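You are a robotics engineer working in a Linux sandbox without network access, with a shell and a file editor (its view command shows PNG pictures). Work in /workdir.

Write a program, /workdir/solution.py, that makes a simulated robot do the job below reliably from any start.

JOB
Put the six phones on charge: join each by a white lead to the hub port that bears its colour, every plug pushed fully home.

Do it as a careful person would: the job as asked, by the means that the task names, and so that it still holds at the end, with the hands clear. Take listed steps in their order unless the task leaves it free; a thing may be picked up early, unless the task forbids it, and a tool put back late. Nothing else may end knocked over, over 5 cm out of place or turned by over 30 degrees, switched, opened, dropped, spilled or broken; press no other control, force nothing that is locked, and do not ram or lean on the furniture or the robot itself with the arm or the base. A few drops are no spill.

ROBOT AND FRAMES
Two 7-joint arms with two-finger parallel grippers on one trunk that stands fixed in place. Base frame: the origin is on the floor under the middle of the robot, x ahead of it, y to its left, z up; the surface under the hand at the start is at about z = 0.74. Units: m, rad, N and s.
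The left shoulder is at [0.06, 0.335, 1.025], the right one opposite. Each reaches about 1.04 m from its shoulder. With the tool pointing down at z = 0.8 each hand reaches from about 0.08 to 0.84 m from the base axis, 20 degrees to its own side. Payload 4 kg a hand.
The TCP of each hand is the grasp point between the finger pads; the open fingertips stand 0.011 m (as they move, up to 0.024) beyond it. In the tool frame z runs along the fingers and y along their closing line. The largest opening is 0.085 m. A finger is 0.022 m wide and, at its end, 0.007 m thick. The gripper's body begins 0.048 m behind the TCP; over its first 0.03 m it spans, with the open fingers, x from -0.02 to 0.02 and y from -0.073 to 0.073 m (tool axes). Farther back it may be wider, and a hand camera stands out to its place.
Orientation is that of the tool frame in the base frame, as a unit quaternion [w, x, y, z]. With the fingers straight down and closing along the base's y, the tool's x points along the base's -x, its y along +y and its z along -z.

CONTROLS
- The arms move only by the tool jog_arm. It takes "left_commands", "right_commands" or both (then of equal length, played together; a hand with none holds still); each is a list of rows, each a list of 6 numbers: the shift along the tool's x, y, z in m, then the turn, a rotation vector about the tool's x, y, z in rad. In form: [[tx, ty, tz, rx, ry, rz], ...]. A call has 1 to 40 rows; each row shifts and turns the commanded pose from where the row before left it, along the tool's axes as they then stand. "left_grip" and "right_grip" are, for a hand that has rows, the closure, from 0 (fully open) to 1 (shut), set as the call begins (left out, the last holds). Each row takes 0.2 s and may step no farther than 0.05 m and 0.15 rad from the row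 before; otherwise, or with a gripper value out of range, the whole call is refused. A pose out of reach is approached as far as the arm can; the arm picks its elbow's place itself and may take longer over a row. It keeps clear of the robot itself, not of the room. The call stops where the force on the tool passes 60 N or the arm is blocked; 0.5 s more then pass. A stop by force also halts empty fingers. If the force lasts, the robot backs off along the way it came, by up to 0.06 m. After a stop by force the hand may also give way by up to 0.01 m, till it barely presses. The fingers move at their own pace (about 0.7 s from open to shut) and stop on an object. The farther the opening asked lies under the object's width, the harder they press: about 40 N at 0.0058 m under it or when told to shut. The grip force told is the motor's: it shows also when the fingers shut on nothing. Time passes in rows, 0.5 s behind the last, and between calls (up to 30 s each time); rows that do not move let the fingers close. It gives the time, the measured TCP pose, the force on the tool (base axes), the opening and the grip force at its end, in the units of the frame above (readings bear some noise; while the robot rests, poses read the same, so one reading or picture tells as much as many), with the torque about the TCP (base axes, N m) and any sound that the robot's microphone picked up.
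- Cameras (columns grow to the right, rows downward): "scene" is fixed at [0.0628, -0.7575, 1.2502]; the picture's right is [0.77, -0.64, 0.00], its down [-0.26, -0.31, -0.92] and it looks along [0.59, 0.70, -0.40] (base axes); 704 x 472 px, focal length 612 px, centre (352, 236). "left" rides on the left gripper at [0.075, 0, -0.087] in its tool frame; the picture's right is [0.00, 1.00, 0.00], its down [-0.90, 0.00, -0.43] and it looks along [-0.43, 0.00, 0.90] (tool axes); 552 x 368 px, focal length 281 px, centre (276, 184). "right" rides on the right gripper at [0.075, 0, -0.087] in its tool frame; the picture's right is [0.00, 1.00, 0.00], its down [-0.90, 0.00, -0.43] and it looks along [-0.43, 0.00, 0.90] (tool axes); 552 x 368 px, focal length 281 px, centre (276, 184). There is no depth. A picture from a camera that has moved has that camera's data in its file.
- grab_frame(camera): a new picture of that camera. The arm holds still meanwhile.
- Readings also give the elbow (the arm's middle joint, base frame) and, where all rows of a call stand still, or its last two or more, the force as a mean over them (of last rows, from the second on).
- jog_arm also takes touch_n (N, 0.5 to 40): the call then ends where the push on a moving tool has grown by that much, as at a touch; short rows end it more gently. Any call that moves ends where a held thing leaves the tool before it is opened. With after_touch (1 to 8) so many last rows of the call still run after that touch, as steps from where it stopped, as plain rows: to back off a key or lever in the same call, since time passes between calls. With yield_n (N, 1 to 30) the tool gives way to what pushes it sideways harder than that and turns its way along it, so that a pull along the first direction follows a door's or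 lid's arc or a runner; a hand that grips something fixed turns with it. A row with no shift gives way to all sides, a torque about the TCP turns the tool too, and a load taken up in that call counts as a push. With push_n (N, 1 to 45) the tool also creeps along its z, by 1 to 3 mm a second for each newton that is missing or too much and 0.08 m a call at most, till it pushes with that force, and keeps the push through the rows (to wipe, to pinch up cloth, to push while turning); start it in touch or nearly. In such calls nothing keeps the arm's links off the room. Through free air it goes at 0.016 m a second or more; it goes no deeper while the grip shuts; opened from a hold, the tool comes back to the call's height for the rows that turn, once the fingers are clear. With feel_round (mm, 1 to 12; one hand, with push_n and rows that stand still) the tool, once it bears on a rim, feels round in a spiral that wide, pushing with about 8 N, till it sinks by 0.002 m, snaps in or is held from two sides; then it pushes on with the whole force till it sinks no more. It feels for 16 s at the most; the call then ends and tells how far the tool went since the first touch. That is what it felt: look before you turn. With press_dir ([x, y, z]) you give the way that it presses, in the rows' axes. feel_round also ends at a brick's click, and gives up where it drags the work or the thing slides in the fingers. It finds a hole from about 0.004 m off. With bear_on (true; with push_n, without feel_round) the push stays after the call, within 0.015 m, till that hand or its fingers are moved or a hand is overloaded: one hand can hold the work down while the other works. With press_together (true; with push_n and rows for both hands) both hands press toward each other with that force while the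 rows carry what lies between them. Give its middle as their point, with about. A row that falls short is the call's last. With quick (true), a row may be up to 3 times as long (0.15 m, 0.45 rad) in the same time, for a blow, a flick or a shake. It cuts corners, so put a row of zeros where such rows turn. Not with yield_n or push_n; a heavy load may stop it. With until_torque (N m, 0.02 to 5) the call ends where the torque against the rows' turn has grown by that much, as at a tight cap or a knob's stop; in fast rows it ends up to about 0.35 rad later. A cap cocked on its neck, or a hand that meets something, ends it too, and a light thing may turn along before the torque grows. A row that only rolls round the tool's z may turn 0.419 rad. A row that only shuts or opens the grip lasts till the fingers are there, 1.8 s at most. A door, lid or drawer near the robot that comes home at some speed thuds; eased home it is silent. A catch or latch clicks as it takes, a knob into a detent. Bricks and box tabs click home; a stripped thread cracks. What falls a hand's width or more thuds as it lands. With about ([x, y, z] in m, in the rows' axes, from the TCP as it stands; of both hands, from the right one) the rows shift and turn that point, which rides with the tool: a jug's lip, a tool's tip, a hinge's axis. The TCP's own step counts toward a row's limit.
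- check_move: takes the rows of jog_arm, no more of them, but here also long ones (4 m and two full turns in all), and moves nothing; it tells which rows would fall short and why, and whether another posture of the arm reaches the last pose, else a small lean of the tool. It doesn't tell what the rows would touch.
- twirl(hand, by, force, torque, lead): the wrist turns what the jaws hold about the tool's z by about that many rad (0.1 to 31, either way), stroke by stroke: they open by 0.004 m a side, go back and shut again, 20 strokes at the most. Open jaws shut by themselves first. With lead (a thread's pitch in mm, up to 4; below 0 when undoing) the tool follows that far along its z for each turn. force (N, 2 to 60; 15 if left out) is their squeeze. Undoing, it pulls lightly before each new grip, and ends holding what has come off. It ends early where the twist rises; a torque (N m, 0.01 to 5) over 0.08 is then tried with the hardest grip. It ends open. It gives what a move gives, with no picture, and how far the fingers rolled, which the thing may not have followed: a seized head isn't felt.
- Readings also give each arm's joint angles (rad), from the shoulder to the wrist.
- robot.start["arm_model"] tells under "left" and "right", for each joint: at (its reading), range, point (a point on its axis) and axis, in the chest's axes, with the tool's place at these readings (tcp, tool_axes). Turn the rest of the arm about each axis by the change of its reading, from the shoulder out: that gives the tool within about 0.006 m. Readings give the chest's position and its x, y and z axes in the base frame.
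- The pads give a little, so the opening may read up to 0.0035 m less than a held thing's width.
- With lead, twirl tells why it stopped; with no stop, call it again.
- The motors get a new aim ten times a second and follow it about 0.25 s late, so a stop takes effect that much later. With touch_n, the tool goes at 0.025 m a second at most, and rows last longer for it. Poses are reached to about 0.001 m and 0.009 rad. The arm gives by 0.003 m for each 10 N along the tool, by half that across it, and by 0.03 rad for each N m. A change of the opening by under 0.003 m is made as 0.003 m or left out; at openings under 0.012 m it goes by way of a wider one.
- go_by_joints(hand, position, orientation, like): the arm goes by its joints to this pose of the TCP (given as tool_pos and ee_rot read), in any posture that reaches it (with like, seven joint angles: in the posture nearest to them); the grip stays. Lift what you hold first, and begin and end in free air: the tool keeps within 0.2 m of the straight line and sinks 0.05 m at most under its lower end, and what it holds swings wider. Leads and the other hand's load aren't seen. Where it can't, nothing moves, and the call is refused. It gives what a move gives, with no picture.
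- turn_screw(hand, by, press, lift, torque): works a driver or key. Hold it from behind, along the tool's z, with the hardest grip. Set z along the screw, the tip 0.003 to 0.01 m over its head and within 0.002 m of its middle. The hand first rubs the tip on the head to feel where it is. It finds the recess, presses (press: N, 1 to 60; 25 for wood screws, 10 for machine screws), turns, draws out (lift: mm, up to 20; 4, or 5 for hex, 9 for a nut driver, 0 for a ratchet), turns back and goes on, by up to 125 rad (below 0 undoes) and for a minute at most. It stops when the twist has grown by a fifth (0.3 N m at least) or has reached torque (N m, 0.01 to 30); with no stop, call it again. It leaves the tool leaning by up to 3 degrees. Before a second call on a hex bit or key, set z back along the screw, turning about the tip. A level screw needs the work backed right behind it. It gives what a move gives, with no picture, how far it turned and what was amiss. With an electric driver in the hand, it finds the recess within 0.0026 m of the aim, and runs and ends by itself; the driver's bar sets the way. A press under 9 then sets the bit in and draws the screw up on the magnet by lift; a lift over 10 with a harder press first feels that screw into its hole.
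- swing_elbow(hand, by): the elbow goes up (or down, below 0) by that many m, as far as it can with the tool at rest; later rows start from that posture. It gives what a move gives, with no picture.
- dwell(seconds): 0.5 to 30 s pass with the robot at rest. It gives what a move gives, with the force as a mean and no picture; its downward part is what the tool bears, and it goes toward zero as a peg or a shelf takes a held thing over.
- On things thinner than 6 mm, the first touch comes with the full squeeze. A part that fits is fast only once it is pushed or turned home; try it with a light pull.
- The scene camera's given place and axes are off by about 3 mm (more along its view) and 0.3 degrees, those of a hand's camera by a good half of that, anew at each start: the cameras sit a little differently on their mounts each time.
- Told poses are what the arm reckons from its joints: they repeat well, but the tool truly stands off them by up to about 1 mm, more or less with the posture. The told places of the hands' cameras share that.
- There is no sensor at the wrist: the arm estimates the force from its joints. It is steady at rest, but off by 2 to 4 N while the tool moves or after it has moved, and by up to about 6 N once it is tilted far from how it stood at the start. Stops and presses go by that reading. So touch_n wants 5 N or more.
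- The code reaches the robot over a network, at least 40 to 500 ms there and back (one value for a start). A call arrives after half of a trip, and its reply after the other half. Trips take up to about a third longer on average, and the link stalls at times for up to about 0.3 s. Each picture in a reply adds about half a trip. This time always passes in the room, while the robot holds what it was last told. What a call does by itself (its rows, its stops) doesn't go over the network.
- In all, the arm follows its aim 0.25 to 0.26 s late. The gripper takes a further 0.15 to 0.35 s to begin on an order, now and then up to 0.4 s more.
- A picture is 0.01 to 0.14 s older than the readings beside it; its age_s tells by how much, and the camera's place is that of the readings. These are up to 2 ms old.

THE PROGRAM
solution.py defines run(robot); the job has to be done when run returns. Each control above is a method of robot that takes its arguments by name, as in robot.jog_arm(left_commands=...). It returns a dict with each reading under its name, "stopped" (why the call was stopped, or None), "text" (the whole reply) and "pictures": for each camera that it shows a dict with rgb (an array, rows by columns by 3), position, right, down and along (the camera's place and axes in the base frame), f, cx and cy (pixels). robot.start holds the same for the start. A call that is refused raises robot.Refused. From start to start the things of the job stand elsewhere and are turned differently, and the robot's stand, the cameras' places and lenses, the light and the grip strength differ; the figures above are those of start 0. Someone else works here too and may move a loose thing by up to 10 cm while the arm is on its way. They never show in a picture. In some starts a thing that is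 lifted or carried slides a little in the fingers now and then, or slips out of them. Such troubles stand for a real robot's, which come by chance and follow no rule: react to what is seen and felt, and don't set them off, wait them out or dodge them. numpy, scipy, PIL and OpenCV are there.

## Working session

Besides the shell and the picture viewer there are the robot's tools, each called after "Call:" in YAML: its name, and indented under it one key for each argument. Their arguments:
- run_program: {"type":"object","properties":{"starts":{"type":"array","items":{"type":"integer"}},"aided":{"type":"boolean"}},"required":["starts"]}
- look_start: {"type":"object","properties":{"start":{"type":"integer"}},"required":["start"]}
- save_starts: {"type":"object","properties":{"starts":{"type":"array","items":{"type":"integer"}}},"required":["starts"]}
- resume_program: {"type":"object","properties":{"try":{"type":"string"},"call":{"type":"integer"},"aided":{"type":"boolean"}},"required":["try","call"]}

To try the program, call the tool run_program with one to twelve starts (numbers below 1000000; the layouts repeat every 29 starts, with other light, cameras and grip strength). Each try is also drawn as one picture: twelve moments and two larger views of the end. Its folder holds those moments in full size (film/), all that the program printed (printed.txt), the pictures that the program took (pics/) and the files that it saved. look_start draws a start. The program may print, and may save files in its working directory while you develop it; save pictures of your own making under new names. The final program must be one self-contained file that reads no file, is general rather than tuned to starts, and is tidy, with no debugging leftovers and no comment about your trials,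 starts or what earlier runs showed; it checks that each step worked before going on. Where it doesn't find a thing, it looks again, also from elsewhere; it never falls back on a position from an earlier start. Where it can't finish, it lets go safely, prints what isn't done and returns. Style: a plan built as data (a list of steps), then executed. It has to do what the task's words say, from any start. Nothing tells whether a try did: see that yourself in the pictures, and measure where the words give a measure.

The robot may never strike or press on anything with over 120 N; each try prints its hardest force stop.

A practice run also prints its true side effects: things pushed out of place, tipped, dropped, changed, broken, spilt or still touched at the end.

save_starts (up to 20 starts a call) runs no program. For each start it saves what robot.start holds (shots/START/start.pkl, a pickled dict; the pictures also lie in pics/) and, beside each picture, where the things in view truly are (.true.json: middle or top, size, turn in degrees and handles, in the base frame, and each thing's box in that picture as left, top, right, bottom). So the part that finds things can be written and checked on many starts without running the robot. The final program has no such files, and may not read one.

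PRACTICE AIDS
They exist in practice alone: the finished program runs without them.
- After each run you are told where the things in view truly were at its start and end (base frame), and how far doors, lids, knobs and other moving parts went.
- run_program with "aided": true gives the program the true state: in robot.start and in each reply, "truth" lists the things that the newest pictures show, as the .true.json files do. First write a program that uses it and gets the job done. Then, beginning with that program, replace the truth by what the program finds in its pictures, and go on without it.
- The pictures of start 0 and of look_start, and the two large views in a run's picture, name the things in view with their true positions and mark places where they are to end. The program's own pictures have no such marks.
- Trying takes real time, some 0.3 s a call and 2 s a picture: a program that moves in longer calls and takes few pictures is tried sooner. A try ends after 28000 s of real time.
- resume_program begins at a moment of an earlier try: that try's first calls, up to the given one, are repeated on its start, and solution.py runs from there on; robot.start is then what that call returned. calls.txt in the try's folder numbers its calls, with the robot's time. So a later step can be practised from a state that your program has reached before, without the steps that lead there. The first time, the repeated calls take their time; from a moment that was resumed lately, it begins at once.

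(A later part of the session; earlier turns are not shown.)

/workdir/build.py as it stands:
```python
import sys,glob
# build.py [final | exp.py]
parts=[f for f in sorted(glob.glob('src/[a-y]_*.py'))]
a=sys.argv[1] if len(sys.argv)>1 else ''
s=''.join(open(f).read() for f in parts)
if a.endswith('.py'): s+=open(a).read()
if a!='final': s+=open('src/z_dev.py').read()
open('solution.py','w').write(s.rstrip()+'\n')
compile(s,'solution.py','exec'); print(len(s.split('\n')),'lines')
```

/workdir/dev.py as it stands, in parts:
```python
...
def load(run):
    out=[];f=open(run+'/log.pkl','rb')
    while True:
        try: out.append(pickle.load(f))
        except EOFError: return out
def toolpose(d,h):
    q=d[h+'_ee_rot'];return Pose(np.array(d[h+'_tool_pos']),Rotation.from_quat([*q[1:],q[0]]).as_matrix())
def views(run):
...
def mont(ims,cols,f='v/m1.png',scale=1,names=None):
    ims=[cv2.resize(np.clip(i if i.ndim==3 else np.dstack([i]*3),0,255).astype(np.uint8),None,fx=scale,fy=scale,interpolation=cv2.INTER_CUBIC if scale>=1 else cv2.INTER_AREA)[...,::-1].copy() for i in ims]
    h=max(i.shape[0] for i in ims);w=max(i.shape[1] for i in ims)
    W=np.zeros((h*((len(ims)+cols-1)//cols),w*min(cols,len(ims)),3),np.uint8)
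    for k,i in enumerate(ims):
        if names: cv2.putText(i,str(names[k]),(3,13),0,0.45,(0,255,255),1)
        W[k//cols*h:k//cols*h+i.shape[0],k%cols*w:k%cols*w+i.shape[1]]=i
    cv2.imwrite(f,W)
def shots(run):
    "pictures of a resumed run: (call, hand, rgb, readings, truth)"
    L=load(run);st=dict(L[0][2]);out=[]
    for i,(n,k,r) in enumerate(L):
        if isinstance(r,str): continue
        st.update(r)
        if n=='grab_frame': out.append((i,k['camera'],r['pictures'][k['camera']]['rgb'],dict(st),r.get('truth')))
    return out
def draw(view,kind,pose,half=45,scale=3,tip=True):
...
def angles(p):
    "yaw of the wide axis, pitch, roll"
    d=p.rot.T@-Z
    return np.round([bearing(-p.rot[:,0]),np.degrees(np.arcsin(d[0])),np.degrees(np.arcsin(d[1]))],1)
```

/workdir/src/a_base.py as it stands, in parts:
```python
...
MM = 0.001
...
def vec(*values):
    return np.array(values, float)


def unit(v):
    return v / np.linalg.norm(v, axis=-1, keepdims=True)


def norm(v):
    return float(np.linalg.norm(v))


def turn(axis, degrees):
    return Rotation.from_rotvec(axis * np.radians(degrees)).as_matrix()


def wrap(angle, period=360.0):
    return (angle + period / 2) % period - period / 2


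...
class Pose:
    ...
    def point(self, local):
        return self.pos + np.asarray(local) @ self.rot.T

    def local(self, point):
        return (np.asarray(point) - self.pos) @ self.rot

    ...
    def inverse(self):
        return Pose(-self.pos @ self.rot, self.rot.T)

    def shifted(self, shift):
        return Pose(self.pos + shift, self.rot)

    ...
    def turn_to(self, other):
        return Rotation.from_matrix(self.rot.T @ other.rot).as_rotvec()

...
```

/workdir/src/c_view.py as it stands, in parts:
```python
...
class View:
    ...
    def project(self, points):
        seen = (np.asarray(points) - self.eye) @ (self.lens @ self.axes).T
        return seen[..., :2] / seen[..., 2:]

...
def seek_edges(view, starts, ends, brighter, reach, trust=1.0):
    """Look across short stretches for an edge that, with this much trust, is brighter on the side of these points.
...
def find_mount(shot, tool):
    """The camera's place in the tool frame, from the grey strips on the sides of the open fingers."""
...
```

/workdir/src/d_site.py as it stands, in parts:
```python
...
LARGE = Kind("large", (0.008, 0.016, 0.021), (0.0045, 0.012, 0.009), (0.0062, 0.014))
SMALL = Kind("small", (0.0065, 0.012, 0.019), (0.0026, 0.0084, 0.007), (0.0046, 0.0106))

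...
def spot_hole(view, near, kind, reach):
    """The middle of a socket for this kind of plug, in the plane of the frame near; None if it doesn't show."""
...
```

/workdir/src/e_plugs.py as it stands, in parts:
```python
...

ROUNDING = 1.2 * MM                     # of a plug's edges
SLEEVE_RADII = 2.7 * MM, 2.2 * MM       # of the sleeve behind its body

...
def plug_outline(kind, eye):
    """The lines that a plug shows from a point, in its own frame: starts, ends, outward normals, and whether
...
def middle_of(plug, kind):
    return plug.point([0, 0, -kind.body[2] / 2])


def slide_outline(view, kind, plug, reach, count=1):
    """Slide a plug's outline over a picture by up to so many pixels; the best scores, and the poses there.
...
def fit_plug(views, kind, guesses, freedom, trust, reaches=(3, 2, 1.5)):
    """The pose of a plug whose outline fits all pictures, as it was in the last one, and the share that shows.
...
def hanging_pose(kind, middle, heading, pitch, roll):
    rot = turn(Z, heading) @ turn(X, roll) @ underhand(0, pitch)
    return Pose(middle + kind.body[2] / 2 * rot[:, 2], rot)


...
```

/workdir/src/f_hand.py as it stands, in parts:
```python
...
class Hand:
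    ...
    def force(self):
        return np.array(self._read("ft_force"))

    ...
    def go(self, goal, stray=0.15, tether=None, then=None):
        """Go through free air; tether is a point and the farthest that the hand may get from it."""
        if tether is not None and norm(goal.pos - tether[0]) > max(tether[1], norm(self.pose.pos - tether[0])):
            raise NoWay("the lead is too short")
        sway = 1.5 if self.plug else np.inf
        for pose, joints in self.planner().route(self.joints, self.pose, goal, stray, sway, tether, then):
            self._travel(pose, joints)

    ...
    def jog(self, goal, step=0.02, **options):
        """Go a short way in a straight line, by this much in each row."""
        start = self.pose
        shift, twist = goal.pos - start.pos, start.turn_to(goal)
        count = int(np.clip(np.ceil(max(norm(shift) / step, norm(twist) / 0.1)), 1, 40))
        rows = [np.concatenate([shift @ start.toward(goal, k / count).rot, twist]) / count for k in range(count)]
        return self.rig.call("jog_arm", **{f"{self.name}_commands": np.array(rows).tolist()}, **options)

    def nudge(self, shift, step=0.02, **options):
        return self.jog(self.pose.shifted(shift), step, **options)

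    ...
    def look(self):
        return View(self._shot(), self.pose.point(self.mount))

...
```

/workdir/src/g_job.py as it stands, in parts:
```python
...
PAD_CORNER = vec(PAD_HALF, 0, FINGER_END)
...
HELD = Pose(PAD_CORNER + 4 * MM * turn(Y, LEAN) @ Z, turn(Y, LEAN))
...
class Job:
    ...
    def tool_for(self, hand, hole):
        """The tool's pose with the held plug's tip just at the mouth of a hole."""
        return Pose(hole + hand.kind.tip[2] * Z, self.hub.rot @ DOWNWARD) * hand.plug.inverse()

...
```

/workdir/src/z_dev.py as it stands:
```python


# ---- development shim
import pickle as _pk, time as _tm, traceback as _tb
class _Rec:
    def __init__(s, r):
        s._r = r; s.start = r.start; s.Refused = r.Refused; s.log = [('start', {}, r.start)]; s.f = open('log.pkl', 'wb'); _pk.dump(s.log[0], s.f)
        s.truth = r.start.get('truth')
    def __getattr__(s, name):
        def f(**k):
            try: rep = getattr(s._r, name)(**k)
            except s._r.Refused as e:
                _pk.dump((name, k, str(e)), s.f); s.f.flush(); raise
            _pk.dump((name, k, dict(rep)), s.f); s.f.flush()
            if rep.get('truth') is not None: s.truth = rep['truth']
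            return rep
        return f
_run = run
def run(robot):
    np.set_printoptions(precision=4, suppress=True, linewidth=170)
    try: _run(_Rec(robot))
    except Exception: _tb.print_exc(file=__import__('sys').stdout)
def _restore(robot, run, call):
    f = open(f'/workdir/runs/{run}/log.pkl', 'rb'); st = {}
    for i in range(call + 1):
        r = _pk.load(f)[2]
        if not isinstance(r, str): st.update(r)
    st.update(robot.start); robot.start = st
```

View /workdir/v/m1.png

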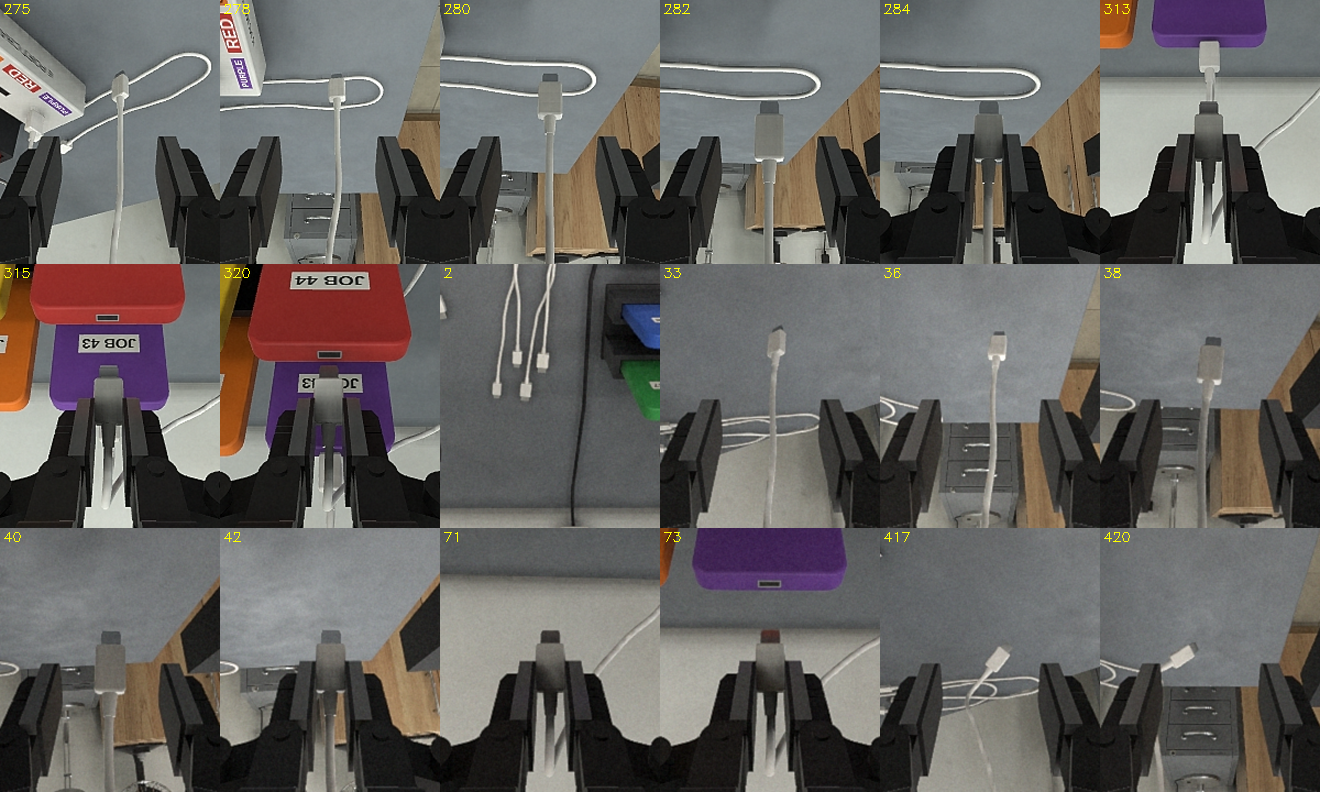

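```bash
cd /workdir && sed -n 186,290p runs/016_start0/printed.txt | cut -c1-100 | grep -v "^   grip\|eased" | awk 'NR>=1' | grep -n "held\|SETB\|aim" | head -30; python3 - <<'EOF'
import sys;sys.path.insert(0,'/workdir')
from dev import *
L=load('/workdir/runs/016_start0');st=dict(L[0][2]);cmd=None
for i,(n,k,r) in enumerate(L):
    if isinstance(r,str): continue
    before=toolpose(st,'right');st.update(r);now=toolpose(st,'right')
    if not 89<=i<=121: continue
    if n=='go_by_joints':
        w,x,y,z=k['orientation'];cmd=Pose(np.array(k['position']),Rotation.from_quat([x,y,z,w]).as_matrix())
    elif n=='jog_arm':
        P=before
        for row in k['right_commands']:
            d=Pose(np.array(row[:3]),Rotation.from_rotvec(row[3:]).as_matrix());cmd=cmd*d;P=P*d
    else: continue
    tip=now.point([.017,0,.034])
    print(i,n[:3],'T' if 'touch_n' in k else ' ','asked',((P.pos-before.pos)*1e3).round(1) if n=='jog_arm' else '','meas-cmd',((now.pos-cmd.pos)*1e3).round(1),np.degrees(cmd.rot@cmd.turn_to(now)).round(1),'tip',(tip*1e3).round(1),st['right_ft_force'])
    if 'touch_n' in k: cmd=now
EOF
```

```text
1:   aim [ 0.3  0.7 -0. ]
7:    held 0.73 err [-6.5  0.3  2.6] yaw 0 tilt 5 9
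8:   aim [-1.2 -0.1  0.5]
14:    held 0.66 err [-5.7  0.8  2.5] yaw 0 tilt 13 20
15:   aim [ 1.2  0.3 -0.2]
20:    held 0.68 err [-7.2  0.8  1.8] yaw 1 tilt 1 7
21:   aim None
27:    held 0.73 err [-7.6  0.9  1.5] yaw 0 tilt 6 7
28:   aim [-0.3  0.5 -0.2]
45:    held 0.55 err [-2.   0.4 -6.2] yaw 0 tilt 11 81
46:   aim None
61:SETBACK the plug did not go in 642.5
62:    held 0.59 err [-1.9  0.2  1.7] yaw 1 tilt 7 92
63:    held 0.66 err [-4.4  1.   0.9] yaw 0 tilt 2 97
66:    held 0.68 err [-4.8  0.6 -1.2] yaw 1 tilt 3 91
67:   aim None
81:    held 0.63 err [-2.6  0.3  0. ] yaw 1 tilt 1 88
82:   aim [ 5.5 -1.1 -4.4]
89 go_   asked  meas-cmd [-0.2  0.1  0.7] [ 0.2 -0.1 -0.1] tip [661.8  40.1 941.1] [2.3, 1.1, 0.4]
91 jog   asked [ -2.7 -18.2 -17.7] meas-cmd [-0.4  0.3  0.2] [ 0.1 -0.  -0. ] tip [658.8  21.9 922.9] [1.7, 0.2, -1.1]
92 jog T asked [  0.   0. -11.] meas-cmd [0.3 0.2 8.5] [ 0.1 -0.4 -0. ] tip [659.7  21.7 920.2] [1.2, 0.6, -0.3]
93 jog   asked [0. 0. 7.] meas-cmd [-0.3 -0.3 -0.2] [-0.3  0.4 -0.1] tip [659.2  21.2 927. ] [-0.1, -0.2, -2.2]
94 jog   asked [-0.2 17.3 -1.8] meas-cmd [-0.4  0.4  0.1] [-0.2  0.3 -0.2] tip [659.2  39.6 925.6] [1.7, -1.2, -1.7]
96 jog   asked [-1.6  0.1 -3.4] meas-cmd [-0.2 -0.4  0.1] [ 0.1  0.2 -0.2] tip [657.6  39.1 922.2] [2.3, -1.2, -1.4]
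97 jog   asked [ 0.  0. -4.] meas-cmd [-1.2  0.1  1.8] [-0.3  0.2  0.2] tip [656.6  39.4 919.9] [1.0, -0.9, 1.7]
98 jog   asked [ 0.  0. -4.] meas-cmd [-0.1  0.1  5.5] [-0.1 -0.   0.3] tip [657.8  39.6 919.6] [-0.6, -0.4, 5.8]
99 jog   asked [ 0.  0. -4.] meas-cmd [ 0.7 -0.   9.4] [-0.  -0.4  0.2] tip [658.9  39.5 919.5] [-0.6, -2.1, 9.9]
100 jog   asked [ 0.  0. -4.] meas-cmd [ 0.9 -0.  13.3] [ 0.1 -0.5  0.2] tip [659.1  39.5 919.4] [-2.6, -3.4, 14.2]
101 jog   asked [ 0.   0.  11.7] meas-cmd [-0.5  0.4  1.6] [-0.3  0.2  0.3] tip [657.4  39.7 919.4] [0.5, 0.2, 1.9]
102 jog   asked [0.  0.  7.8] meas-cmd [-0.4  0.4 -0.7] [-0.3  0.4  0.2] tip [657.3  39.7 924.9] [0.6, -1.1, -3.9]
103 jog   asked [ -0.2 -17.    0.3] meas-cmd [-0.7  0.3  0.7] [-0.4  0.5  0.1] tip [656.8  22.6 926.5] [2.5, -0.4, -2.7]
104 jog T asked [  0.   0. -11.] meas-cmd [-0.4  0.3  5.4] [-0.4  0.5  0.1] tip [657.2  22.7 920.2] [2.4, 0.0, 0.0]
105 jog   asked [0. 0. 7.] meas-cmd [-0.2 -0.2  0.1] [0.  0.1 0. ] tip [656.9  22.5 927.3] [0.9, 1.4, -3.8]
106 jog   asked [ 0.2 17.2 -2.1] meas-cmd [-0.4  0.2  0.1] [ 0.3 -0.1  0.1] tip [657.2  40.3 925.2] [1.4, -1.7, -0.5]
108 jog   asked [ 0.9 -0.5 -3. ] meas-cmd [ 0.  -0.4  0.1] [ 0.2 -0.5 -0. ] tip [658.4  39.  922.2] [1.1, 0.4, 0.9]
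109 jog   asked [ 0.  0. -4.] meas-cmd [ 0.2 -0.1  2.1] [ 0.4 -0.6  0. ] tip [658.6  39.4 920.2] [1.4, 0.2, 4.2]
110 jog   asked [ 0.  0. -4.] meas-cmd [ 0.2 -0.1  5.6] [ 0.5 -0.2  0. ] tip [658.3  39.5 919.7] [0.8, 0.1, 7.1]
111 jog   asked [ 0.  0. -4.] meas-cmd [ 0.  -0.   9.3] [ 0.5 -0.8 -0.1] tip [658.5  39.5 919.4] [1.3, -0.3, 10.4]
112 jog   asked [ 0.  0. -4.] meas-cmd [ 1.5 -0.  13.4] [ 0.4 -1.  -0.1] tip [660.   39.4 919.5] [1.0, -2.2, 13.7]
113 jog   asked [ 0.  0. -4.] meas-cmd [ 2.  -0.1 17.3] [ 0.5 -1.2 -0.2] tip [660.6  39.4 919.4] [-0.1, -2.8, 17.5]
114 jog   asked [ 0.   0.  15.7] meas-cmd [-0.1 -0.1  1.5] [ 0.1 -0.2 -0. ] tip [658.2  39.2 919.3] [2.4, -0.6, 1.0]
115 jog   asked [0.  0.  7.8] meas-cmd [-0.6  0.1 -1.3] [ 0.1 -0.1  0.1] tip [657.6  39.4 924.3] [2.7, -0.9, -5.3]
116 jog   asked [  0.  -16.9   0.9] meas-cmd [-1.   0.7  0.6] [-0.  -0.1  0.1] tip [657.3  23.2 927.2] [1.9, 0.2, -1.8]
117 jog T asked [  0.   0. -11.] meas-cmd [-0.1  0.7  4.6] [-0.1 -0.2 -0. ] tip [658.2  23.1 920.2] [0.9, -0.1, -1.2]
118 jog   asked [0. 0. 7.] meas-cmd [-0.3 -0.7 -0.1] [0.4 0.2 0.1] tip [657.8  22.7 927.1] [1.7, 1.1, -4.1]
119 jog   asked [-0.2 17.1 -1.9] meas-cmd [-0.8 -1.3 -0.2] [0.4 0.2 0.1] tip [657.3  38.9 925. ] [0.2, -1.0, -2.4]
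121 jog   asked [-1.2  0.6 -2.9] meas-cmd [-1.5 -0.1 -0.1] [0.2 0.1 0.1] tip [657.   40.5 922.2] [-0.3, 0.0, -1.9]
```

```bash
cd /workdir && cat > t13.py <<'EOF'
from dev import *
import dev
def takes(run):
    "groups of the 4 pictures of a take + the held one"
    V=views('runs/'+run);out=[]
    for k in range(len(V)-4):
        G=V[k:k+5];h=G[0][1];kind=LARGE if h=='left' else SMALL
        if all(g[1]==h for g in G) and all(abs(g[3][h+'_width']-.04)<.004 for g in G[:4]) and abs(G[4][3][h+'_width']-kind.body[1])<.002:
            tool=toolpose(G[3][3],h);T=[min([x for x in g[4] if x['name'].startswith(kind.name)],key=lambda x:norm(np.array(x['centre'])-tool.pos)) for g in G]
            out.append((kind,G,T))
    return out
if __name__=='__main__':
  D=[t for r in ('016_start0','016_start1','016_start2') for t in takes(r)]
  dev.print=lambda *a,**k:None
  P=[]
  for kind,G,T in D:
    c=np.array(T[1]['centre']);h=G[0][1];f=90 if h=='right' else -90
    best=max((fit_plug([g[2] for g in G[:4]],kind,[hanging_pose(kind,c,f+wrap(T[1]['yaw']+90-f,180),p,r)]*4,[2,2,2,20,20,20],.6) for p in (0,-10,-18) for r in (0,-7,7)),key=lambda f:f[1])
    P.append(best[0]);print(kind.name,[t['centre'] for t in T[::3]],((best[0].point([0,0,-.011])-T[3]['centre'])*1e3).round(1),angles(best[0]),T[3]['tilt'],round(best[1],2))
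  pickle.dump([(k.name,[g[2] for g in G],T,p) for (k,G,T),p in zip(D,P)],open('/tmp/cal.pkl','wb')) if 0 else None
  for K in (SMALL,LARGE):
    E=[(G,T,p) for (k,G,T),p in zip(D,P) if k is K]
    # residual by edge class, along the outward normal, in mm
    for it in range(1):
        acc={}
        for G,T,p in E:
          for g in G[2:4]:
            v=g[2];q,sh=fit_plug([v],K,[p.shifted(np.array(T[3]['centre'])-p.point([0,0,-.011]))],[.3,.3,.3,.3,.3,.3],.6)
            q=p.shifted(np.array(T[3]['centre'])-p.point([0,0,-.011]));q=slide_outline(v,K,q,8)[0][1]
            a,b,n,w=plug_outline(K,q.local(v.eye));px,nn,st=seek_edges(v,q.point(a),q.point(b),q.point(a-2*MM*n),2.5,.6*w)
            m=(a+b)/2;res=((v.project(q.point(m))-px)*nn).sum(1)*((q.pos-v.eye)@v.axes[2])/v.lens[0,0]*1e3
            c={}
            for mm,aa,bb,ww,r,s,no in zip(m,a,b,w,res,st,n):
                long=abs((bb-aa)[2])>1e-6;part='tip' if mm[2]>.001 else 'sleeve' if mm[2]<-K.body[2]-.002 else 'body'
                key=(part,('L' if mm[1]>0 else 'R') if long else 'front' if mm[2]>-.005 else 'rear')+(('crease',) if part=='body' and not ww else ())
                if s>5: c.setdefault(key,[]).append(r)
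            c={k:np.median(x) for k,x in c.items()}
            for name,k1,k2,s in (('body width',('body','L'),('body','R'),1),('tip width',('tip','L'),('tip','R'),1),('sleeve',('sleeve','L'),('sleeve','R'),1),('length',('body','front'),('body','rear'),1),('to crease',('body','front'),('body','rear','crease'),1),('tip length',('tip','front'),('body','front'),-1)):
                if k1 in c and k2 in c: acc.setdefault(name,[]).append(c[k1]+s*c[k2])
        print(K.name);[print('  ',k,np.round(x,2),np.median(x).round(2)) for k,x in acc.items()]
EOF
python3 t13.py
```

```text
small [[0.412, 0.034, 0.81], [0.414, 0.036, 0.81]] [ 0.6 -0.9  1.1] [101.1  -0.9  -1.1] 1 0.76
large [[0.434, -0.076, 0.781], [0.434, -0.076, 0.781]] [-0.6 -1.7 -1.3] [-109.4  -14.    -9.3] 18 0.84
large [[0.432, -0.08, 0.779], [0.433, -0.08, 0.779]] [-0.3 -0.5 -0.1] [-109.5  -14.8   -8.4] 17 0.88
small [[0.417, 0.045, 0.811], [0.416, 0.043, 0.811]] [ 0.8 -1.5  1.6] [99.9  1.4 -0.3] 1 0.76
large [[0.431, -0.076, 0.786], [0.431, -0.076, 0.786]] [-0.6  0.3  0.1] [-106.1  -15.7  -10.3] 19 0.88
small [[0.316, 0.159, 0.813], [0.317, 0.16, 0.813]] [ 0.3 -2.2  1.2] [96.3 -0.9 -6.1] 6 0.71
large [[0.323, -0.204, 0.792], [0.323, -0.204, 0.792]] [-0.4 -0.2 -0.8] [-100.3   -9.8   -7.4] 13 0.88
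small [[0.348, 0.194, 0.825], [0.348, 0.194, 0.825]] [-0.2  0.   1.8] [ 10.6 -34.3  -7.5] 57 0.43
small [[0.368, 0.162, 0.813], [0.367, 0.161, 0.813]] [ 0.3 -2.1  0.6] [99.8 -0.3 -0.5] 1 0.77
large [[0.383, -0.2, 0.788], [0.39, -0.205, 0.788]] [-7.7  4.6  1.5] [-107.3  -11.2   -4.3] 14 0.68
small
   body width [ 0.82  0.01  0.57 -0.05 -0.42  0.44  0.18  0.11  0.85  0.24] 0.21
   tip width [-0.27 -0.12 -0.06 -0.18 -0.32 -0.25 -0.21  0.07 -0.18 -0.22] -0.2
   sleeve [-0.02  0.2   0.27  0.54 -1.    0.39 -0.71  0.07  0.56] 0.2
   length [ 0.52  0.68  1.12  0.19  0.6   0.74 -1.    1.1   0.76] 0.68
   to crease [0.16 0.94 0.69 1.01 1.13 0.3  0.35] 0.69
   tip length [ 0.21 -0.67 -0.66  0.44 -0.5  -0.64  0.76 -0.06 -0.72 -0.56] -0.53
large
   body width [ 0.19 -0.63 -0.01 -0.21  0.03 -0.73 -0.13 -0.5  -0.53] -0.21
   tip width [0.03 0.03 0.13 0.04 0.14 0.06 0.01 0.04 0.01] 0.04
   sleeve [ 0.23 -0.17  0.2  -0.07  0.28 -0.39  0.14  0.16 -0.56] 0.14
   length [ 0.5   0.41  0.69  0.4   0.28  0.08  0.15  0.14 -1.15  0.29] 0.29
   to crease [ 0.39  0.41  0.32  0.24  0.39  0.06 -0.03  0.03  0.75 -0.03] 0.28
   tip length [-0.47 -0.43 -0.32 -0.31 -0.22 -0.13 -0.26 -0.12 -0.21  0.13] -0.24
```

```bash
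cd /workdir && sed -i 's/SMALL = Kind("small", (0.0065, 0.012, 0.019), (0.0026, 0.0084, 0.007)/SMALL = Kind("small", (0.0065, 0.0124, 0.0195), (0.0026, 0.0082, 0.0066)/' src/d_site.py && sed -i 's/^ROUNDING = 1.2 \* MM /ROUNDING = 0.85 * MM/; s/SLEEVE_RADII = 2.7 \* MM, 2.2 \* MM/SLEEVE_RADII = 2.8 * MM, 2.3 * MM/' src/e_plugs.py && python3 t13.py
```

```text
small [[0.412, 0.034, 0.81], [0.414, 0.036, 0.81]] [ 0.1  1.2 -0.5] [101.4  -1.   -1. ] 1 0.78
large [[0.434, -0.076, 0.781], [0.434, -0.076, 0.781]] [-0.5 -1.2 -0.7] [-110.2  -13.9   -9. ] 18 0.85
large [[0.432, -0.08, 0.779], [0.433, -0.08, 0.779]] [-0.4 -0.7 -0.3] [-109.6  -14.8   -8.4] 17 0.88
small [[0.417, 0.045, 0.811], [0.416, 0.043, 0.811]] [0.1 2.7 0.1] [100.2   0.7  -0.1] 1 0.8
large [[0.431, -0.076, 0.786], [0.431, -0.076, 0.786]] [-0.7 -0.3 -0.3] [-106.3  -15.6  -10.2] 19 0.87
small [[0.316, 0.159, 0.813], [0.317, 0.16, 0.813]] [-0.1  0.1 -0.1] [96.8 -0.9 -6. ] 6 0.81
large [[0.323, -0.204, 0.792], [0.323, -0.204, 0.792]] [-0.5 -0.9 -1.3] [-100.5   -9.8   -7.4] 13 0.88
small [[0.348, 0.194, 0.825], [0.348, 0.194, 0.825]] [-0.3  0.1  1.8] [  2.2 -29.4  -3.6] 57 0.44
small [[0.368, 0.162, 0.813], [0.367, 0.161, 0.813]] [-0.  -0.1 -0.7] [100.6   0.5  -0.2] 1 0.79
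large [[0.383, -0.2, 0.788], [0.39, -0.205, 0.788]] [-7.8  4.6  1.7] [-107.7  -11.3   -4.2] 14 0.68
small
   body width [ 0.23 -0.4   0.17 -0.49  0.01  0.07 -0.03 -0.07  0.38  0.01] 0.01
   tip width [-0.07  0.09 -0.03  0.03 -0.1   0.07  0.76  0.24 -0.01  0.03] 0.03
   sleeve [-0.36 -0.6   0.08  0.26  0.05 -1.65 -0.04  0.22] 0.0
   length [-0.1   0.02  0.28 -0.16 -0.22  0.09  2.18 -0.1  -0.   -0.11] -0.05
   to crease [-0.45  0.22 -0.08  0.3   0.39 -0.12 -0.11] -0.08
   tip length [ 0.64 -0.34 -0.32  0.69 -0.29 -0.2  -1.08 -0.13 -0.19  0.28] -0.2
large
   body width [ 0.14 -0.65 -0.08 -0.27 -0.07 -0.76 -0.17 -0.52 -0.56] -0.27
   tip width [-0.03  0.    0.12  0.02  0.1   0.16 -0.02  0.09 -0.04] 0.02
   sleeve [ 0.02 -0.39 -0.02 -0.29  0.07 -0.38 -0.07 -0.11 -0.79] -0.11
   length [ 0.39  0.34  0.44  0.3   0.17  0.46  0.04  0.51 -1.36  0.05] 0.32
   to crease [ 0.19  0.01 -0.    0.15  0.07 -0.15 -0.21 -0.14  0.46 -0.06] 0.01
   tip length [-0.17 -0.3  -0.23 -0.22 -0.12 -0.05 -0.16 -0.05 -0.12  0.22] -0.14
```

```bash
cd /workdir && cat > t14.py <<'EOF'
from t13 import *
dev.print=lambda *a,**k:None
ims=[]
for run in ('016_start0','016_start1'):
  V=views('runs/'+run)
  for kind,G,T in takes(run):
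    c=np.array(T[1]['centre']);h=G[0][1];f=90 if h=='right' else -90
    if T[1]['tilt']>40: continue
    p=max((fit_plug([g[2] for g in G[:4]],kind,[hanging_pose(kind,c,f+wrap(T[1]['yaw']+90-f,180),p,r)]*4,[2,2,2,20,20,20],.6) for p in (0,-10,-18) for r in (0,-7,7)),key=lambda f:f[1])[0]
    tool=toolpose(G[3][3],h);g=tool.inverse()*p;z=unit(g.rot[:,2]*[1,0,1]);m=middle_of(g,kind)*[1,0,1];g=Pose(m+kind.body[2]/2*z,np.column_stack([np.cross(Y,z),Y,z]))
    print(run,kind.name,'anchor',(g.local(PAD_CORNER)*1e3).round(1),np.degrees(HELD.turn_to(g))[1].round(1))
    n=0
    for v in V:
        if v[0]<G[4][0] or v[1]!=h: continue
        if abs(v[3][h+'_width']-kind.body[1])>.002 or n>=9: break
        n+=1;tool=toolpose(v[3],h);x=min([x for x in v[4] if x['name'].startswith(kind.name)],key=lambda x:norm(np.array(x['centre'])-tool.pos))
        out=''
        for fr in ((1,.3,1,.2,.3,.2),(2,.3,2,.2,10,.2)):
            q,sh=fit_plug([v[2]],kind,[slide_outline(v[2],kind,tool*g,10)[0][1]],fr,.3);k=tool.inverse()*q
            out+=f' | {sh:.2f} d{(g.local(k.pos)*1e3).round(1)} p{np.degrees(g.turn_to(k))[1]:5.1f} tilt{np.degrees(np.arccos(-q.rot[2,2])):3.0f}'
        a=tool*g;print('  ',v[0],'err',((a.point([0,0,-.011])-x['centre'])@a.rot*1e3).round(1),f"tilt{np.degrees(np.arccos(-a.rot[2,2])):3.0f}/{x.get('tilt')}",out)
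        if n in (1,4): ims.append(draw(v[2],kind,q,40,3))
mont(ims,5)
EOF
python3 t14.py
```

```text
016_start0 small anchor [ 5.4  0.  -6.5] -1.4
   40 err [-0.8 -0.7  0.2] tilt  2/1  | 0.71 d[-0.7 -0.1  0.7] p -0.0 tilt  2 | 0.71 d[-1.2 -0.   1. ] p  1.1 tilt  2
   88 err [-0.2 -0.1 -0.2] tilt  8/8  | 0.72 d[-0.3  0.   0.5] p -0.1 tilt  8 | 0.76 d[0.3 0.  0.2] p -2.7 tilt  6
   90 err [0.2 0.9 0.5] tilt  7/7  | 0.77 d[-0.7  0.   0.6] p -0.2 tilt  7 | 0.77 d[-0.2  0.   0.3] p -1.8 tilt  5
   95 err [ 0.   0.4 -0.1] tilt  7/7  | 0.74 d[-0.7  0.   0.8] p -0.1 tilt  7 | 0.74 d[-0.2  0.   0.5] p -1.7 tilt  5
   107 err [-0.1  0.1  0.4] tilt  7/7  | 0.72 d[-1.   0.   0.6] p -0.2 tilt  7 | 0.70 d[-0.9 -0.   0.9] p  5.6 tilt 13
   120 err [-0.3 -0.2 -0.4] tilt  8/10  | 0.72 d[0.5 0.  0.2] p  0.1 tilt  8 | 0.65 d[ 4.3  0.1 -0.9] p 20.3 tilt 28
   132 err [-0.5  0.8 -0.2] tilt  5/8  | 0.72 d[ 0.8 -0.1  0.4] p  0.1 tilt  6 | 0.73 d[ 0.3 -0.1  0.7] p  2.3 tilt  8
   144 err [0.2 0.  0.7] tilt  4/6  | 0.69 d[0.4 0.  0.4] p  0.1 tilt  4 | 0.68 d[0.8 0.  0.2] p  3.3 tilt  7
   156 err [ 0.4  0.5 -0.2] tilt  4/5  | 0.68 d[0.4 0.1 0.4] p  0.0 tilt  4 | 0.69 d[ 1.8  0.2 -0.3] p  2.5 tilt  6
016_start0 large anchor [ 3.5  0.  -5.2] 0.1
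   61 err [-0.3  0.2  0.5] tilt 16/18  | 0.65 d[-0.7 -0.3  0.7] p  0.2 tilt 16 | 0.69 d[-1.2 -0.3  1. ] p  3.0 tilt 19
016_start0 large anchor [ 1.6  0.  -5.1] 0.1
   78 err [-1.3  0.1  0.4] tilt 17/17  | 0.67 d[-0.4 -0.4  0.2] p  0.1 tilt 17 | 0.77 d[-2.6 -0.4  1.4] p  2.7 tilt 20
   221 err [-1.  -0.6  0.9] tilt  0/0  | 0.67 d[ 2.7 -0.  -1.8] p -0.0 tilt  0 | 0.66 d[ 2.7 -0.  -1.8] p  0.2 tilt  0
   223 err [-1.6 -0.2  0.9] tilt  2/1  | 0.73 d[ 3.  -0.1 -1.7] p  0.1 tilt  2 | 0.70 d[ 2.6 -0.1 -1.5] p  1.6 tilt  1
   228 err [-1.5 -0.3  0.1] tilt  1/1  | 0.67 d[ 1.6 -0.2 -0.3] p  8.4 tilt  7 | 0.68 d[ 4.1 -0.1 -1.8] p  4.8 tilt  3
   239 err [-1.2 -0.1  1. ] tilt 10/10  | 0.74 d[ 2.  -0.1 -1.5] p  1.7 tilt  8 | 0.74 d[ 2.  -0.1 -1.4] p  2.0 tilt  8
   248 err [-0.8 -0.2  0.5] tilt  2/1  | 0.47 d[ 0.7 -0.   1.5] p  0.0 tilt  2 | 0.47 d[ 1.1 -0.   1.2] p  1.0 tilt  1
016_start0 small anchor [ 7.9  0.  -8.8] 4.8
   284 err [-2.8 -0.8  0.1] tilt  1/1  | 0.59 d[ 3.1  0.1 -0.6] p  0.2 tilt  1 | 0.69 d[2.  0.1 0.2] p  6.4 tilt  6
   313 err [-2.2  0.7  0.7] tilt  2/3  | 0.74 d[ 2.6  0.1 -0.2] p  0.1 tilt  2 | 0.77 d[ 2.4  0.1 -0. ] p  3.0 tilt  5
   315 err [-2.1 -0.1  0.1] tilt  4/5  | 0.71 d[ 5.4  0.1 -1.6] p  0.2 tilt  4 | 0.72 d[ 2.9  0.  -0.4] p  4.1 tilt  8
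   320 err [-2.   0.4  0.8] tilt 12/13  | 0.65 d[ 2.4  0.  -0.4] p  0.1 tilt 12 | 0.65 d[ 2.2  0.  -0.1] p  5.4 tilt 17
   332 err [-1.7  0.2  0.5] tilt 12/12  | 0.62 d[ 4.8  0.2 -1. ] p  0.1 tilt 12 | 0.63 d[ 4.9  0.2 -1.1] p  9.6 tilt 21
   344 err [-2.7 -0.   1. ] tilt  9/9  | 0.65 d[ 4.8  0.2 -1.4] p  0.1 tilt  9 | 0.68 d[ 5.7  0.2 -0.9] p 17.8 tilt 26
   356 err [-2.3  0.2  0.7] tilt  8/9  | 0.67 d[ 6.3  0.  -1.9] p  0.1 tilt  8 | 0.68 d[ 5.7  0.1 -1.5] p  5.5 tilt 13
   368 err [-2.9  0.4  1.5] tilt 12/20  | 0.64 d[ 5.4  0.2 -1.3] p  0.1 tilt 12 | 0.74 d[ 6.9  0.3 -1.5] p  9.8 tilt 22
   379 err [-2.9  0.6  1.3] tilt  1/7  | 0.74 d[ 6.3  0.1 -1.7] p  0.1 tilt  1 | 0.72 d[ 6.5  0.1 -1.7] p  4.7 tilt  4
016_start0 large anchor [ 2.3  0.  -5.7] -0.2
   305 err [-0.4 -0.4  0.6] tilt 19/19  | 0.70 d[-1.1 -0.5  0.2] p  0.0 tilt 19 | 0.71 d[-1.6 -0.5  0.5] p  0.8 tilt 19
016_start1 small anchor [ 4.   0.  -6.2] 7.9
   42 err [-0.9  0.4 -0.2] tilt  5/6  | 0.67 d[ 0.1 -0.   0.4] p -0.0 tilt  5 | 0.67 d[ 0.2 -0.   0.4] p -0.5 tilt  5
   71 err [0.5 0.9 0.5] tilt  6/6  | 0.64 d[-0.5  0.1  0.4] p -0.1 tilt  6 | 0.65 d[-0.4  0.1  0.3] p -3.2 tilt  3
   73 err [ 0.5 -0.2 -0.8] tilt  9/9  | 0.64 d[-0.6 -0.3  0.3] p -0.0 tilt  9 | 0.66 d[-0.8 -0.3  0.4] p -0.9 tilt  9
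   78 err [-0.1 -0.1 -0.2] tilt  7/7  | 0.64 d[-0.5 -0.2  0.2] p -0.1 tilt  7 | 0.66 d[-0.5 -0.2  0.2] p -1.5 tilt  6
   100 err [ 0.1  0.2 10.5] tilt 11/46  | 0.38 d[ 0.2  0.5 -1. ] p  0.0 tilt 11 | 0.37 d[ 3.5  0.5 -2.4] p 10.1 tilt  0
   121 err [-0.6  0.7 10.5] tilt  8/43  | 0.44 d[ 1.3  0.2 -3.9] p  0.0 tilt  8 | 0.39 d[ 3.2  0.2 -4.8] p 13.5 tilt  6
   141 err [-0.9  1.  11.5] tilt  8/43  | 0.49 d[ 0.3 -0.8 -5.1] p  0.0 tilt  7 | 0.50 d[-0.  -0.7 -5. ] p  4.3 tilt  3
   161 err [ 0.1  0.3 10.8] tilt  8/43  | 0.44 d[ 1.  -0.6 -2.2] p  0.0 tilt  8 | 0.45 d[ 1.9 -0.6 -2.3] p  3.1 tilt  5
   181 err [-0.2  0.6 10.9] tilt  6/41  | 0.46 d[ 0.3 -0.5 -2.7] p  0.0 tilt  6 | 0.45 d[ 0.5 -0.5 -2.8] p  0.8 tilt  5
016_start1 large anchor [-0.1  0.  -3.9] 0.8
   63 err [-2.  -0.2 -0.5] tilt 12/14  | 0.80 d[-1.6 -0.1  2.5] p  4.3 tilt 16 | 0.81 d[-1.9 -0.1  2.7] p  4.9 tilt 16
```

```bash
cd /workdir && cat > exp3.py <<'EOF'
def run(robot):
    _restore(robot,'016_start0',88)
    j=Job(robot);L,R=j.rig.hands
    R.mount=vec(*MOUNT);j.hub=Pose(vec(.522,-.05,.781),np.eye(3))
    rot=HELD.rot@turn(Y,-1.4);R.plug=Pose(PAD_CORNER-rot@vec(5.4,0,-6.5)*MM,rot)
    tipof=lambda:(R.pose*R.plug).point([0,0,SMALL.tip[2]])
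    hole=vec(.662,.039,.918)
    R.go(j.tool_for(R,hole).shifted(.012*Z),stray=.03)
    R.jog(j.tool_for(R,hole).shifted(vec(0,-.017,.005)),step=.01);R.nudge(-.011*Z,step=MM,touch_n=6)
    hole[2]=tipof()[2];R.look();print('rim',tipof())
    R.nudge(.005*Z)
    for dx,dy in [(x,0) for x in np.arange(-3,3.1,.4)]+[(0,y) for y in np.arange(-2,2.1,.4)]:
        R.jog(j.tool_for(R,hole).shifted(.005*Z),step=.01)
        h=spot_hole(R.look(),Pose(hole,np.eye(3)),SMALL,.006)
        if h is not None: hole=h
        R.jog(j.tool_for(R,hole).shifted(vec(dx,dy,1.5)*MM),step=.002)
        R.nudge(-.007*Z,step=MM,touch_n=6);out=[(tipof()-hole)*1e3]
        f=[R.force[2]]
        for k in range(2):
            R.nudge(-.004*Z,step=.002);out.append((tipof()-hole)*1e3);f.append(R.force[2])
        R.nudge(.011*Z,step=.003)
        print(f'{dx:4.1f} {dy:4.1f}',(hole[:2]*1e3).round(1),*[o.round(1) for o in out],np.round(f))
EOF
python3 - <<'EOF'
import sys;sys.path.insert(0,'/workdir')
from dev import *
L=load('/workdir/runs/016_start0');st=dict(L[0][2]);st.update(L[2][2])
m=find_mount(L[2][2]['pictures']['right'],toolpose(st,'right'))
open('/workdir/exp3.py','a').write(f'MOUNT={m.tolist()}\n')
for i,(n,k,r) in enumerate(L[:95]):
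    if isinstance(r,str): print(i,n,r)
EOF
python3 build.py exp3.py
```

```text
41 go_by_joints it found no way there; nothing moved
82 go_by_joints it found no way there; nothing moved
1419 lines
```

Call:
resume_program:
  try: "016_start0"
  call: 86
  aided: true

```text
start 0: the program ran to its end; ended at 175 s after 0 calls; force stops 0; side effects: charge lead a is still touched; charge lead b is still touched; picture: runs/017_start0/film.png
truly, at the start (base frame, m): white charging lead middle [0.623, 0.325, 0.742]; large lead plug middle [0.748, 0.356, 0.744], turned -85.0 degrees; small lead plug middle [0.751, 0.314, 0.743], turned -85.0 degrees; white charging lead middle [0.611, 0.237, 0.742]; large lead plug middle [0.735, 0.205, 0.744], turned -114.0 degrees; small lead plug middle [0.718, 0.167, 0.743], turned -114.0 degrees; white charging lead middle [0.465, 0.127, 0.742]; large lead plug middle [0.585, 0.161, 0.744], turned -75.0 degrees; small lead plug middle [0.596, 0.12, 0.743], turned -75.0 degrees; white charging lead middle [0.64, -0.23, 0.744]; large lead plug middle [0.744, -0.152, 0.744], turned -89.0 degrees; small lead plug middle [0.744, -0.194, 0.743], turned -89.0 degrees; white charging lead middle [0.658, -0.397, 0.745]; large lead plug middle [0.784, -0.367, 0.744], turned -94.0 degrees; small lead plug middle [0.781, -0.409, 0.743], turned -94.0 degrees; white charging lead middle [0.585, -0.422, 0.742]
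truly, at the end (base frame, m): white charging lead middle [0.623, 0.325, 0.742]; large lead plug middle [0.748, 0.356, 0.744], turned -85.0 degrees; small lead plug middle [0.751, 0.314, 0.743], turned -85.0 degrees; white charging lead middle [0.674, 0.15, 0.981]; large lead plug middle [0.565, 0.254, 0.959], turned -151.0 degrees; small lead plug middle [0.687, 0.039, 1.017], turned -90.0 degrees; white charging lead middle [0.465, 0.127, 0.742]; large lead plug middle [0.585, 0.161, 0.744], turned -75.0 degrees; small lead plug middle [0.596, 0.12, 0.743], turned -75.0 degrees; white charging lead middle [0.64, -0.23, 0.744]; large lead plug middle [0.744, -0.152, 0.744], turned -89.0 degrees; small lead plug middle [0.744, -0.194, 0.743], turned -89.0 degrees; white charging lead middle [0.658, -0.397, 0.745]; large lead plug middle [0.784, -0.367, 0.744], turned -94.0 degrees; small lead plug middle [0.781, -0.409, 0.743], turned -94.0 degrees; white charging lead middle [0.585, -0.422, 0.742]
Traceback (most recent call last):
  File "solution.py", line 1411, in run
    try: _run(_Rec(robot))
         ~~~~^^^^^^^^^^^^^
  File "solution.py", line 1375, in run
    R.go(j.tool_for(R,hole).shifted(.012*Z),stray=.03)
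    ~~~~^^^^^^^^^^^^^^^^^^^^^^^^^^^^^^^^^^^^^^^^^^^^^^
  File "solution.py", line 963, in go
    for pose, joints in self.planner().route(self.joints, self.pose, goal, stray, sway, tether, then):
                        ~~~~~~~~~~~~~~~~~~~~^^^^^^^^^^^^^^^^^^^^^^^^^^^^^^^^^^^^^^^^^^^^^^^^^^^^^^^^^
  File "solution.py", line 321, in route
    raise NoWay(f"no safe way to {np.round(goal.pos, 3)}")
<run_path>.NoWay: no safe way to [0.652 0.039 0.969]
```

```bash
cd /workdir && sed -i 's/R.go(j.tool_for(R,hole).shifted(.012\*Z),stray=.03)/R.jog(j.tool_for(R,hole).shifted(.012*Z))/' exp3.py && python3 build.py exp3.py
```

```text
1419 lines
```

Call:
resume_program:
  try: "016_start0"
  call: 86

```text
start 0: the program ran to its end; ended at 394 s after 194 calls; force stops 0; side effects: charge lead a is still touched; charge lead b is still touched; picture: runs/018_start0/film.png
truly, at the start (base frame, m): white charging lead middle [0.623, 0.325, 0.742]; large lead plug middle [0.748, 0.356, 0.744], turned -85.0 degrees; small lead plug middle [0.751, 0.314, 0.743], turned -85.0 degrees; white charging lead middle [0.611, 0.237, 0.742]; large lead plug middle [0.735, 0.205, 0.744], turned -114.0 degrees; small lead plug middle [0.718, 0.167, 0.743], turned -114.0 degrees; white charging lead middle [0.465, 0.127, 0.742]; large lead plug middle [0.585, 0.161, 0.744], turned -75.0 degrees; small lead plug middle [0.596, 0.12, 0.743], turned -75.0 degrees; white charging lead middle [0.64, -0.23, 0.744]; large lead plug middle [0.744, -0.152, 0.744], turned -89.0 degrees; small lead plug middle [0.744, -0.194, 0.743], turned -89.0 degrees; white charging lead middle [0.658, -0.397, 0.745]; large lead plug middle [0.784, -0.367, 0.744], turned -94.0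 degrees; small lead plug middle [0.781, -0.409, 0.743], turned -94.0 degrees; white charging lead middle [0.585, -0.422, 0.742]
truly, at the end (base frame, m): white charging lead middle [0.623, 0.325, 0.742]; large lead plug middle [0.748, 0.356, 0.744], turned -85.0 degrees; small lead plug middle [0.751, 0.314, 0.743], turned -85.0 degrees; white charging lead middle [0.662, 0.167, 0.932]; large lead plug middle [0.565, 0.255, 0.959], turned -150.0 degrees; small lead plug middle [0.668, 0.061, 0.939], turned -90.0 degrees; white charging lead middle [0.465, 0.127, 0.742]; large lead plug middle [0.585, 0.161, 0.744], turned -75.0 degrees; small lead plug middle [0.596, 0.12, 0.743], turned -75.0 degrees; white charging lead middle [0.64, -0.23, 0.744]; large lead plug middle [0.744, -0.152, 0.744], turned -89.0 degrees; small lead plug middle [0.744, -0.194, 0.743], turned -89.0 degrees; white charging lead middle [0.658, -0.397, 0.745]; large lead plug middle [0.784, -0.367, 0.744], turned -94.0 degrees; small lead plug middle [0.781, -0.409, 0.743], turned -94.0 degrees; white charging lead middle [0.585, -0.422, 0.742]
rim [0.6628 0.0226 0.918 ]
-3.0  0.0 [661.9  39.5] [-2.9  0.3 -0.2] [-2.3  0.3 -0.1] [-1.5  0.3  0.2] [-1.  3.  6.]
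-2.6  0.0 [662.2  39.7] [-2.2 -0.2 -0. ] [-1.  -0.3 -0. ] [-1.4 -0.4 -0. ] [0. 3. 7.]
-2.2  0.0 [663.2  39.8] [-1.9  0.4 -0.1] [-2.   0.3 -0.1] [-1.4  0.3 -0.1] [-0.  5.  9.]
-1.8  0.0 [663.2  39.8] [-1.2 -1.  -1.1] [-1.  -1.  -1.2] [-0.3 -0.9 -1.4] [-0.  4.  6.]
-1.4  0.0 [667.9  44. ] [-2.6 -0.7  2.7] [-2.5 -0.7  2.7] [-2.4 -0.7  2.6] [-0.  4.  8.]
-1.0  0.0 [667.9  44. ] [-0.9 -0.2  0. ] [ 0.1 -0.1 -0. ] [ 0.4 -0.1 -0.1] [0. 4. 8.]
-0.6  0.0 [667.9  44. ] [-0.8 -0.1 -0. ] [-0.  -0.1 -0. ] [ 0.7  0.  -0.1] [-1.  3.  7.]
-0.2  0.0 [667.9  44. ] [0.4 0.5 0.3] [0.8 0.6 0.3] [ 2.   0.5 -0.1] [0. 4. 7.]
 0.2  0.0 [667.9  44. ] [ 0.5  0.1 -0.1] [ 2.   0.1 -0.1] [ 2.7  0.2 -0.1] [ 4.  8. 12.]
 0.6  0.0 [667.9  44. ] [ 0.7  0.  -0.1] [ 1.3 -0.1 -0. ] [2.  0.2 0.1] [-0.  2.  7.]
 1.0  0.0 [667.6  49. ] [1.4 0.3 0. ] [ 2.6  0.2 -0. ] [ 3.6  0.3 -0.2] [ 3.  8. 12.]
 1.4  0.0 [667.6  49. ] [ 1.4 -0.3 -6.3] [ 2.3 -0.2 -6.6] [ 2.9 -0.1 -6.5] [-1.  4.  6.]
 1.8  0.0 [667.5  47.9] [ 2.2  0.4 -6. ] [ 2.8  0.6 -6.4] [ 4.   0.5 -6.4] [-0.  2.  5.]
 2.2  0.0 [667.5  47.9] [ 2.2 -0.6 -6.1] [ 3.4 -0.6 -6.6] [ 3.8 -0.5 -6.6] [-0.  3.  7.]
 2.6  0.0 [667.5  47.9] [ 2.3  0.3 -4.6] [ 2.7  0.4 -6.5] [ 3.1  0.5 -6.4] [0. 3. 7.]
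 3.0  0.0 [667.3  52.1] [ 3.4  0.5 -3.6] [ 3.8  0.6 -6.3] [ 4.   0.6 -6.3] [-1.  2.  6.]
 0.0 -2.0 [663.4  56. ] [ 0.1 -1.7 -0.2] [ 0.2 -1.2 -0.1] [ 1.3 -1.5  0.1] [-0.  3.  7.]
 0.0 -1.6 [667.   55.4] [ 0.9 -1.7  0. ] [ 1.3 -2.1 -0.1] [ 2.2 -2.  -0.1] [-1.  4.  8.]
 0.0 -1.2 [667.8  57.4] [ 1.  -1.2 -0.1] [ 1.2 -1.2 -0. ] [ 1.5 -1.1 -0.1] [0. 3. 7.]
 0.0 -0.8 [663.6  59.1] [ 0.2 -0.4 -0.2] [ 0.8 -0.3 -0. ] [1.6 0.1 0. ] [ 4.  8. 11.]
 0.0 -0.4 [664.3  60.1] [ 1.  -0.1 -0.2] [ 1.4 -0.  -0.1] [1.9 0.1 0.2] [1. 5. 8.]
 0.0 -0.0 [664.3  59.8] [ 0.9 -0.  -0.1] [ 1.1 -0.  -0. ] [ 1.9  0.  -0. ] [ 5.  8. 11.]
 0.0  0.4 [664.3  59.8] [ 0.1  0.  -0.1] [ 1.4  0.2 -0.3] [ 2.1  0.1 -0.2] [-0.  4.  7.]
 0.0  0.8 [668.4  60.2] [ 0.4  0.7 -5.1] [ 0.2  0.9 -6.4] [ 1.2  0.7 -6.4] [2. 5. 9.]
 0.0  1.2 [668.6  57.8] [ 0.7  2.1 -0.3] [ 1.4  1.9 -0.3] [ 1.6  1.9 -0.2] [-0.  4.  7.]
 0.0  1.6 [663.5  59.5] [ 0.2  2.7 -0.1] [ 0.5  2.2 -0.1] [ 0.6  2.7 -0. ] [1. 4. 8.]
 0.0  2.0 [667.9  58.6] [0.9 2.3 0. ] [1.4 2.7 0. ] [ 2.2  2.7 -0.2] [0. 4. 8.]
```

```bash
cd /workdir && python3 - <<'EOF'
import sys;sys.path.insert(0,'/workdir')
from dev import *
S=shots('/workdir/runs/018_start0')
mont([s[2][155:205,246:306] for s in S[:12]],6,scale=3.7,names=[s[0] for s in S])
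EOF
```

```text
(no output)
```

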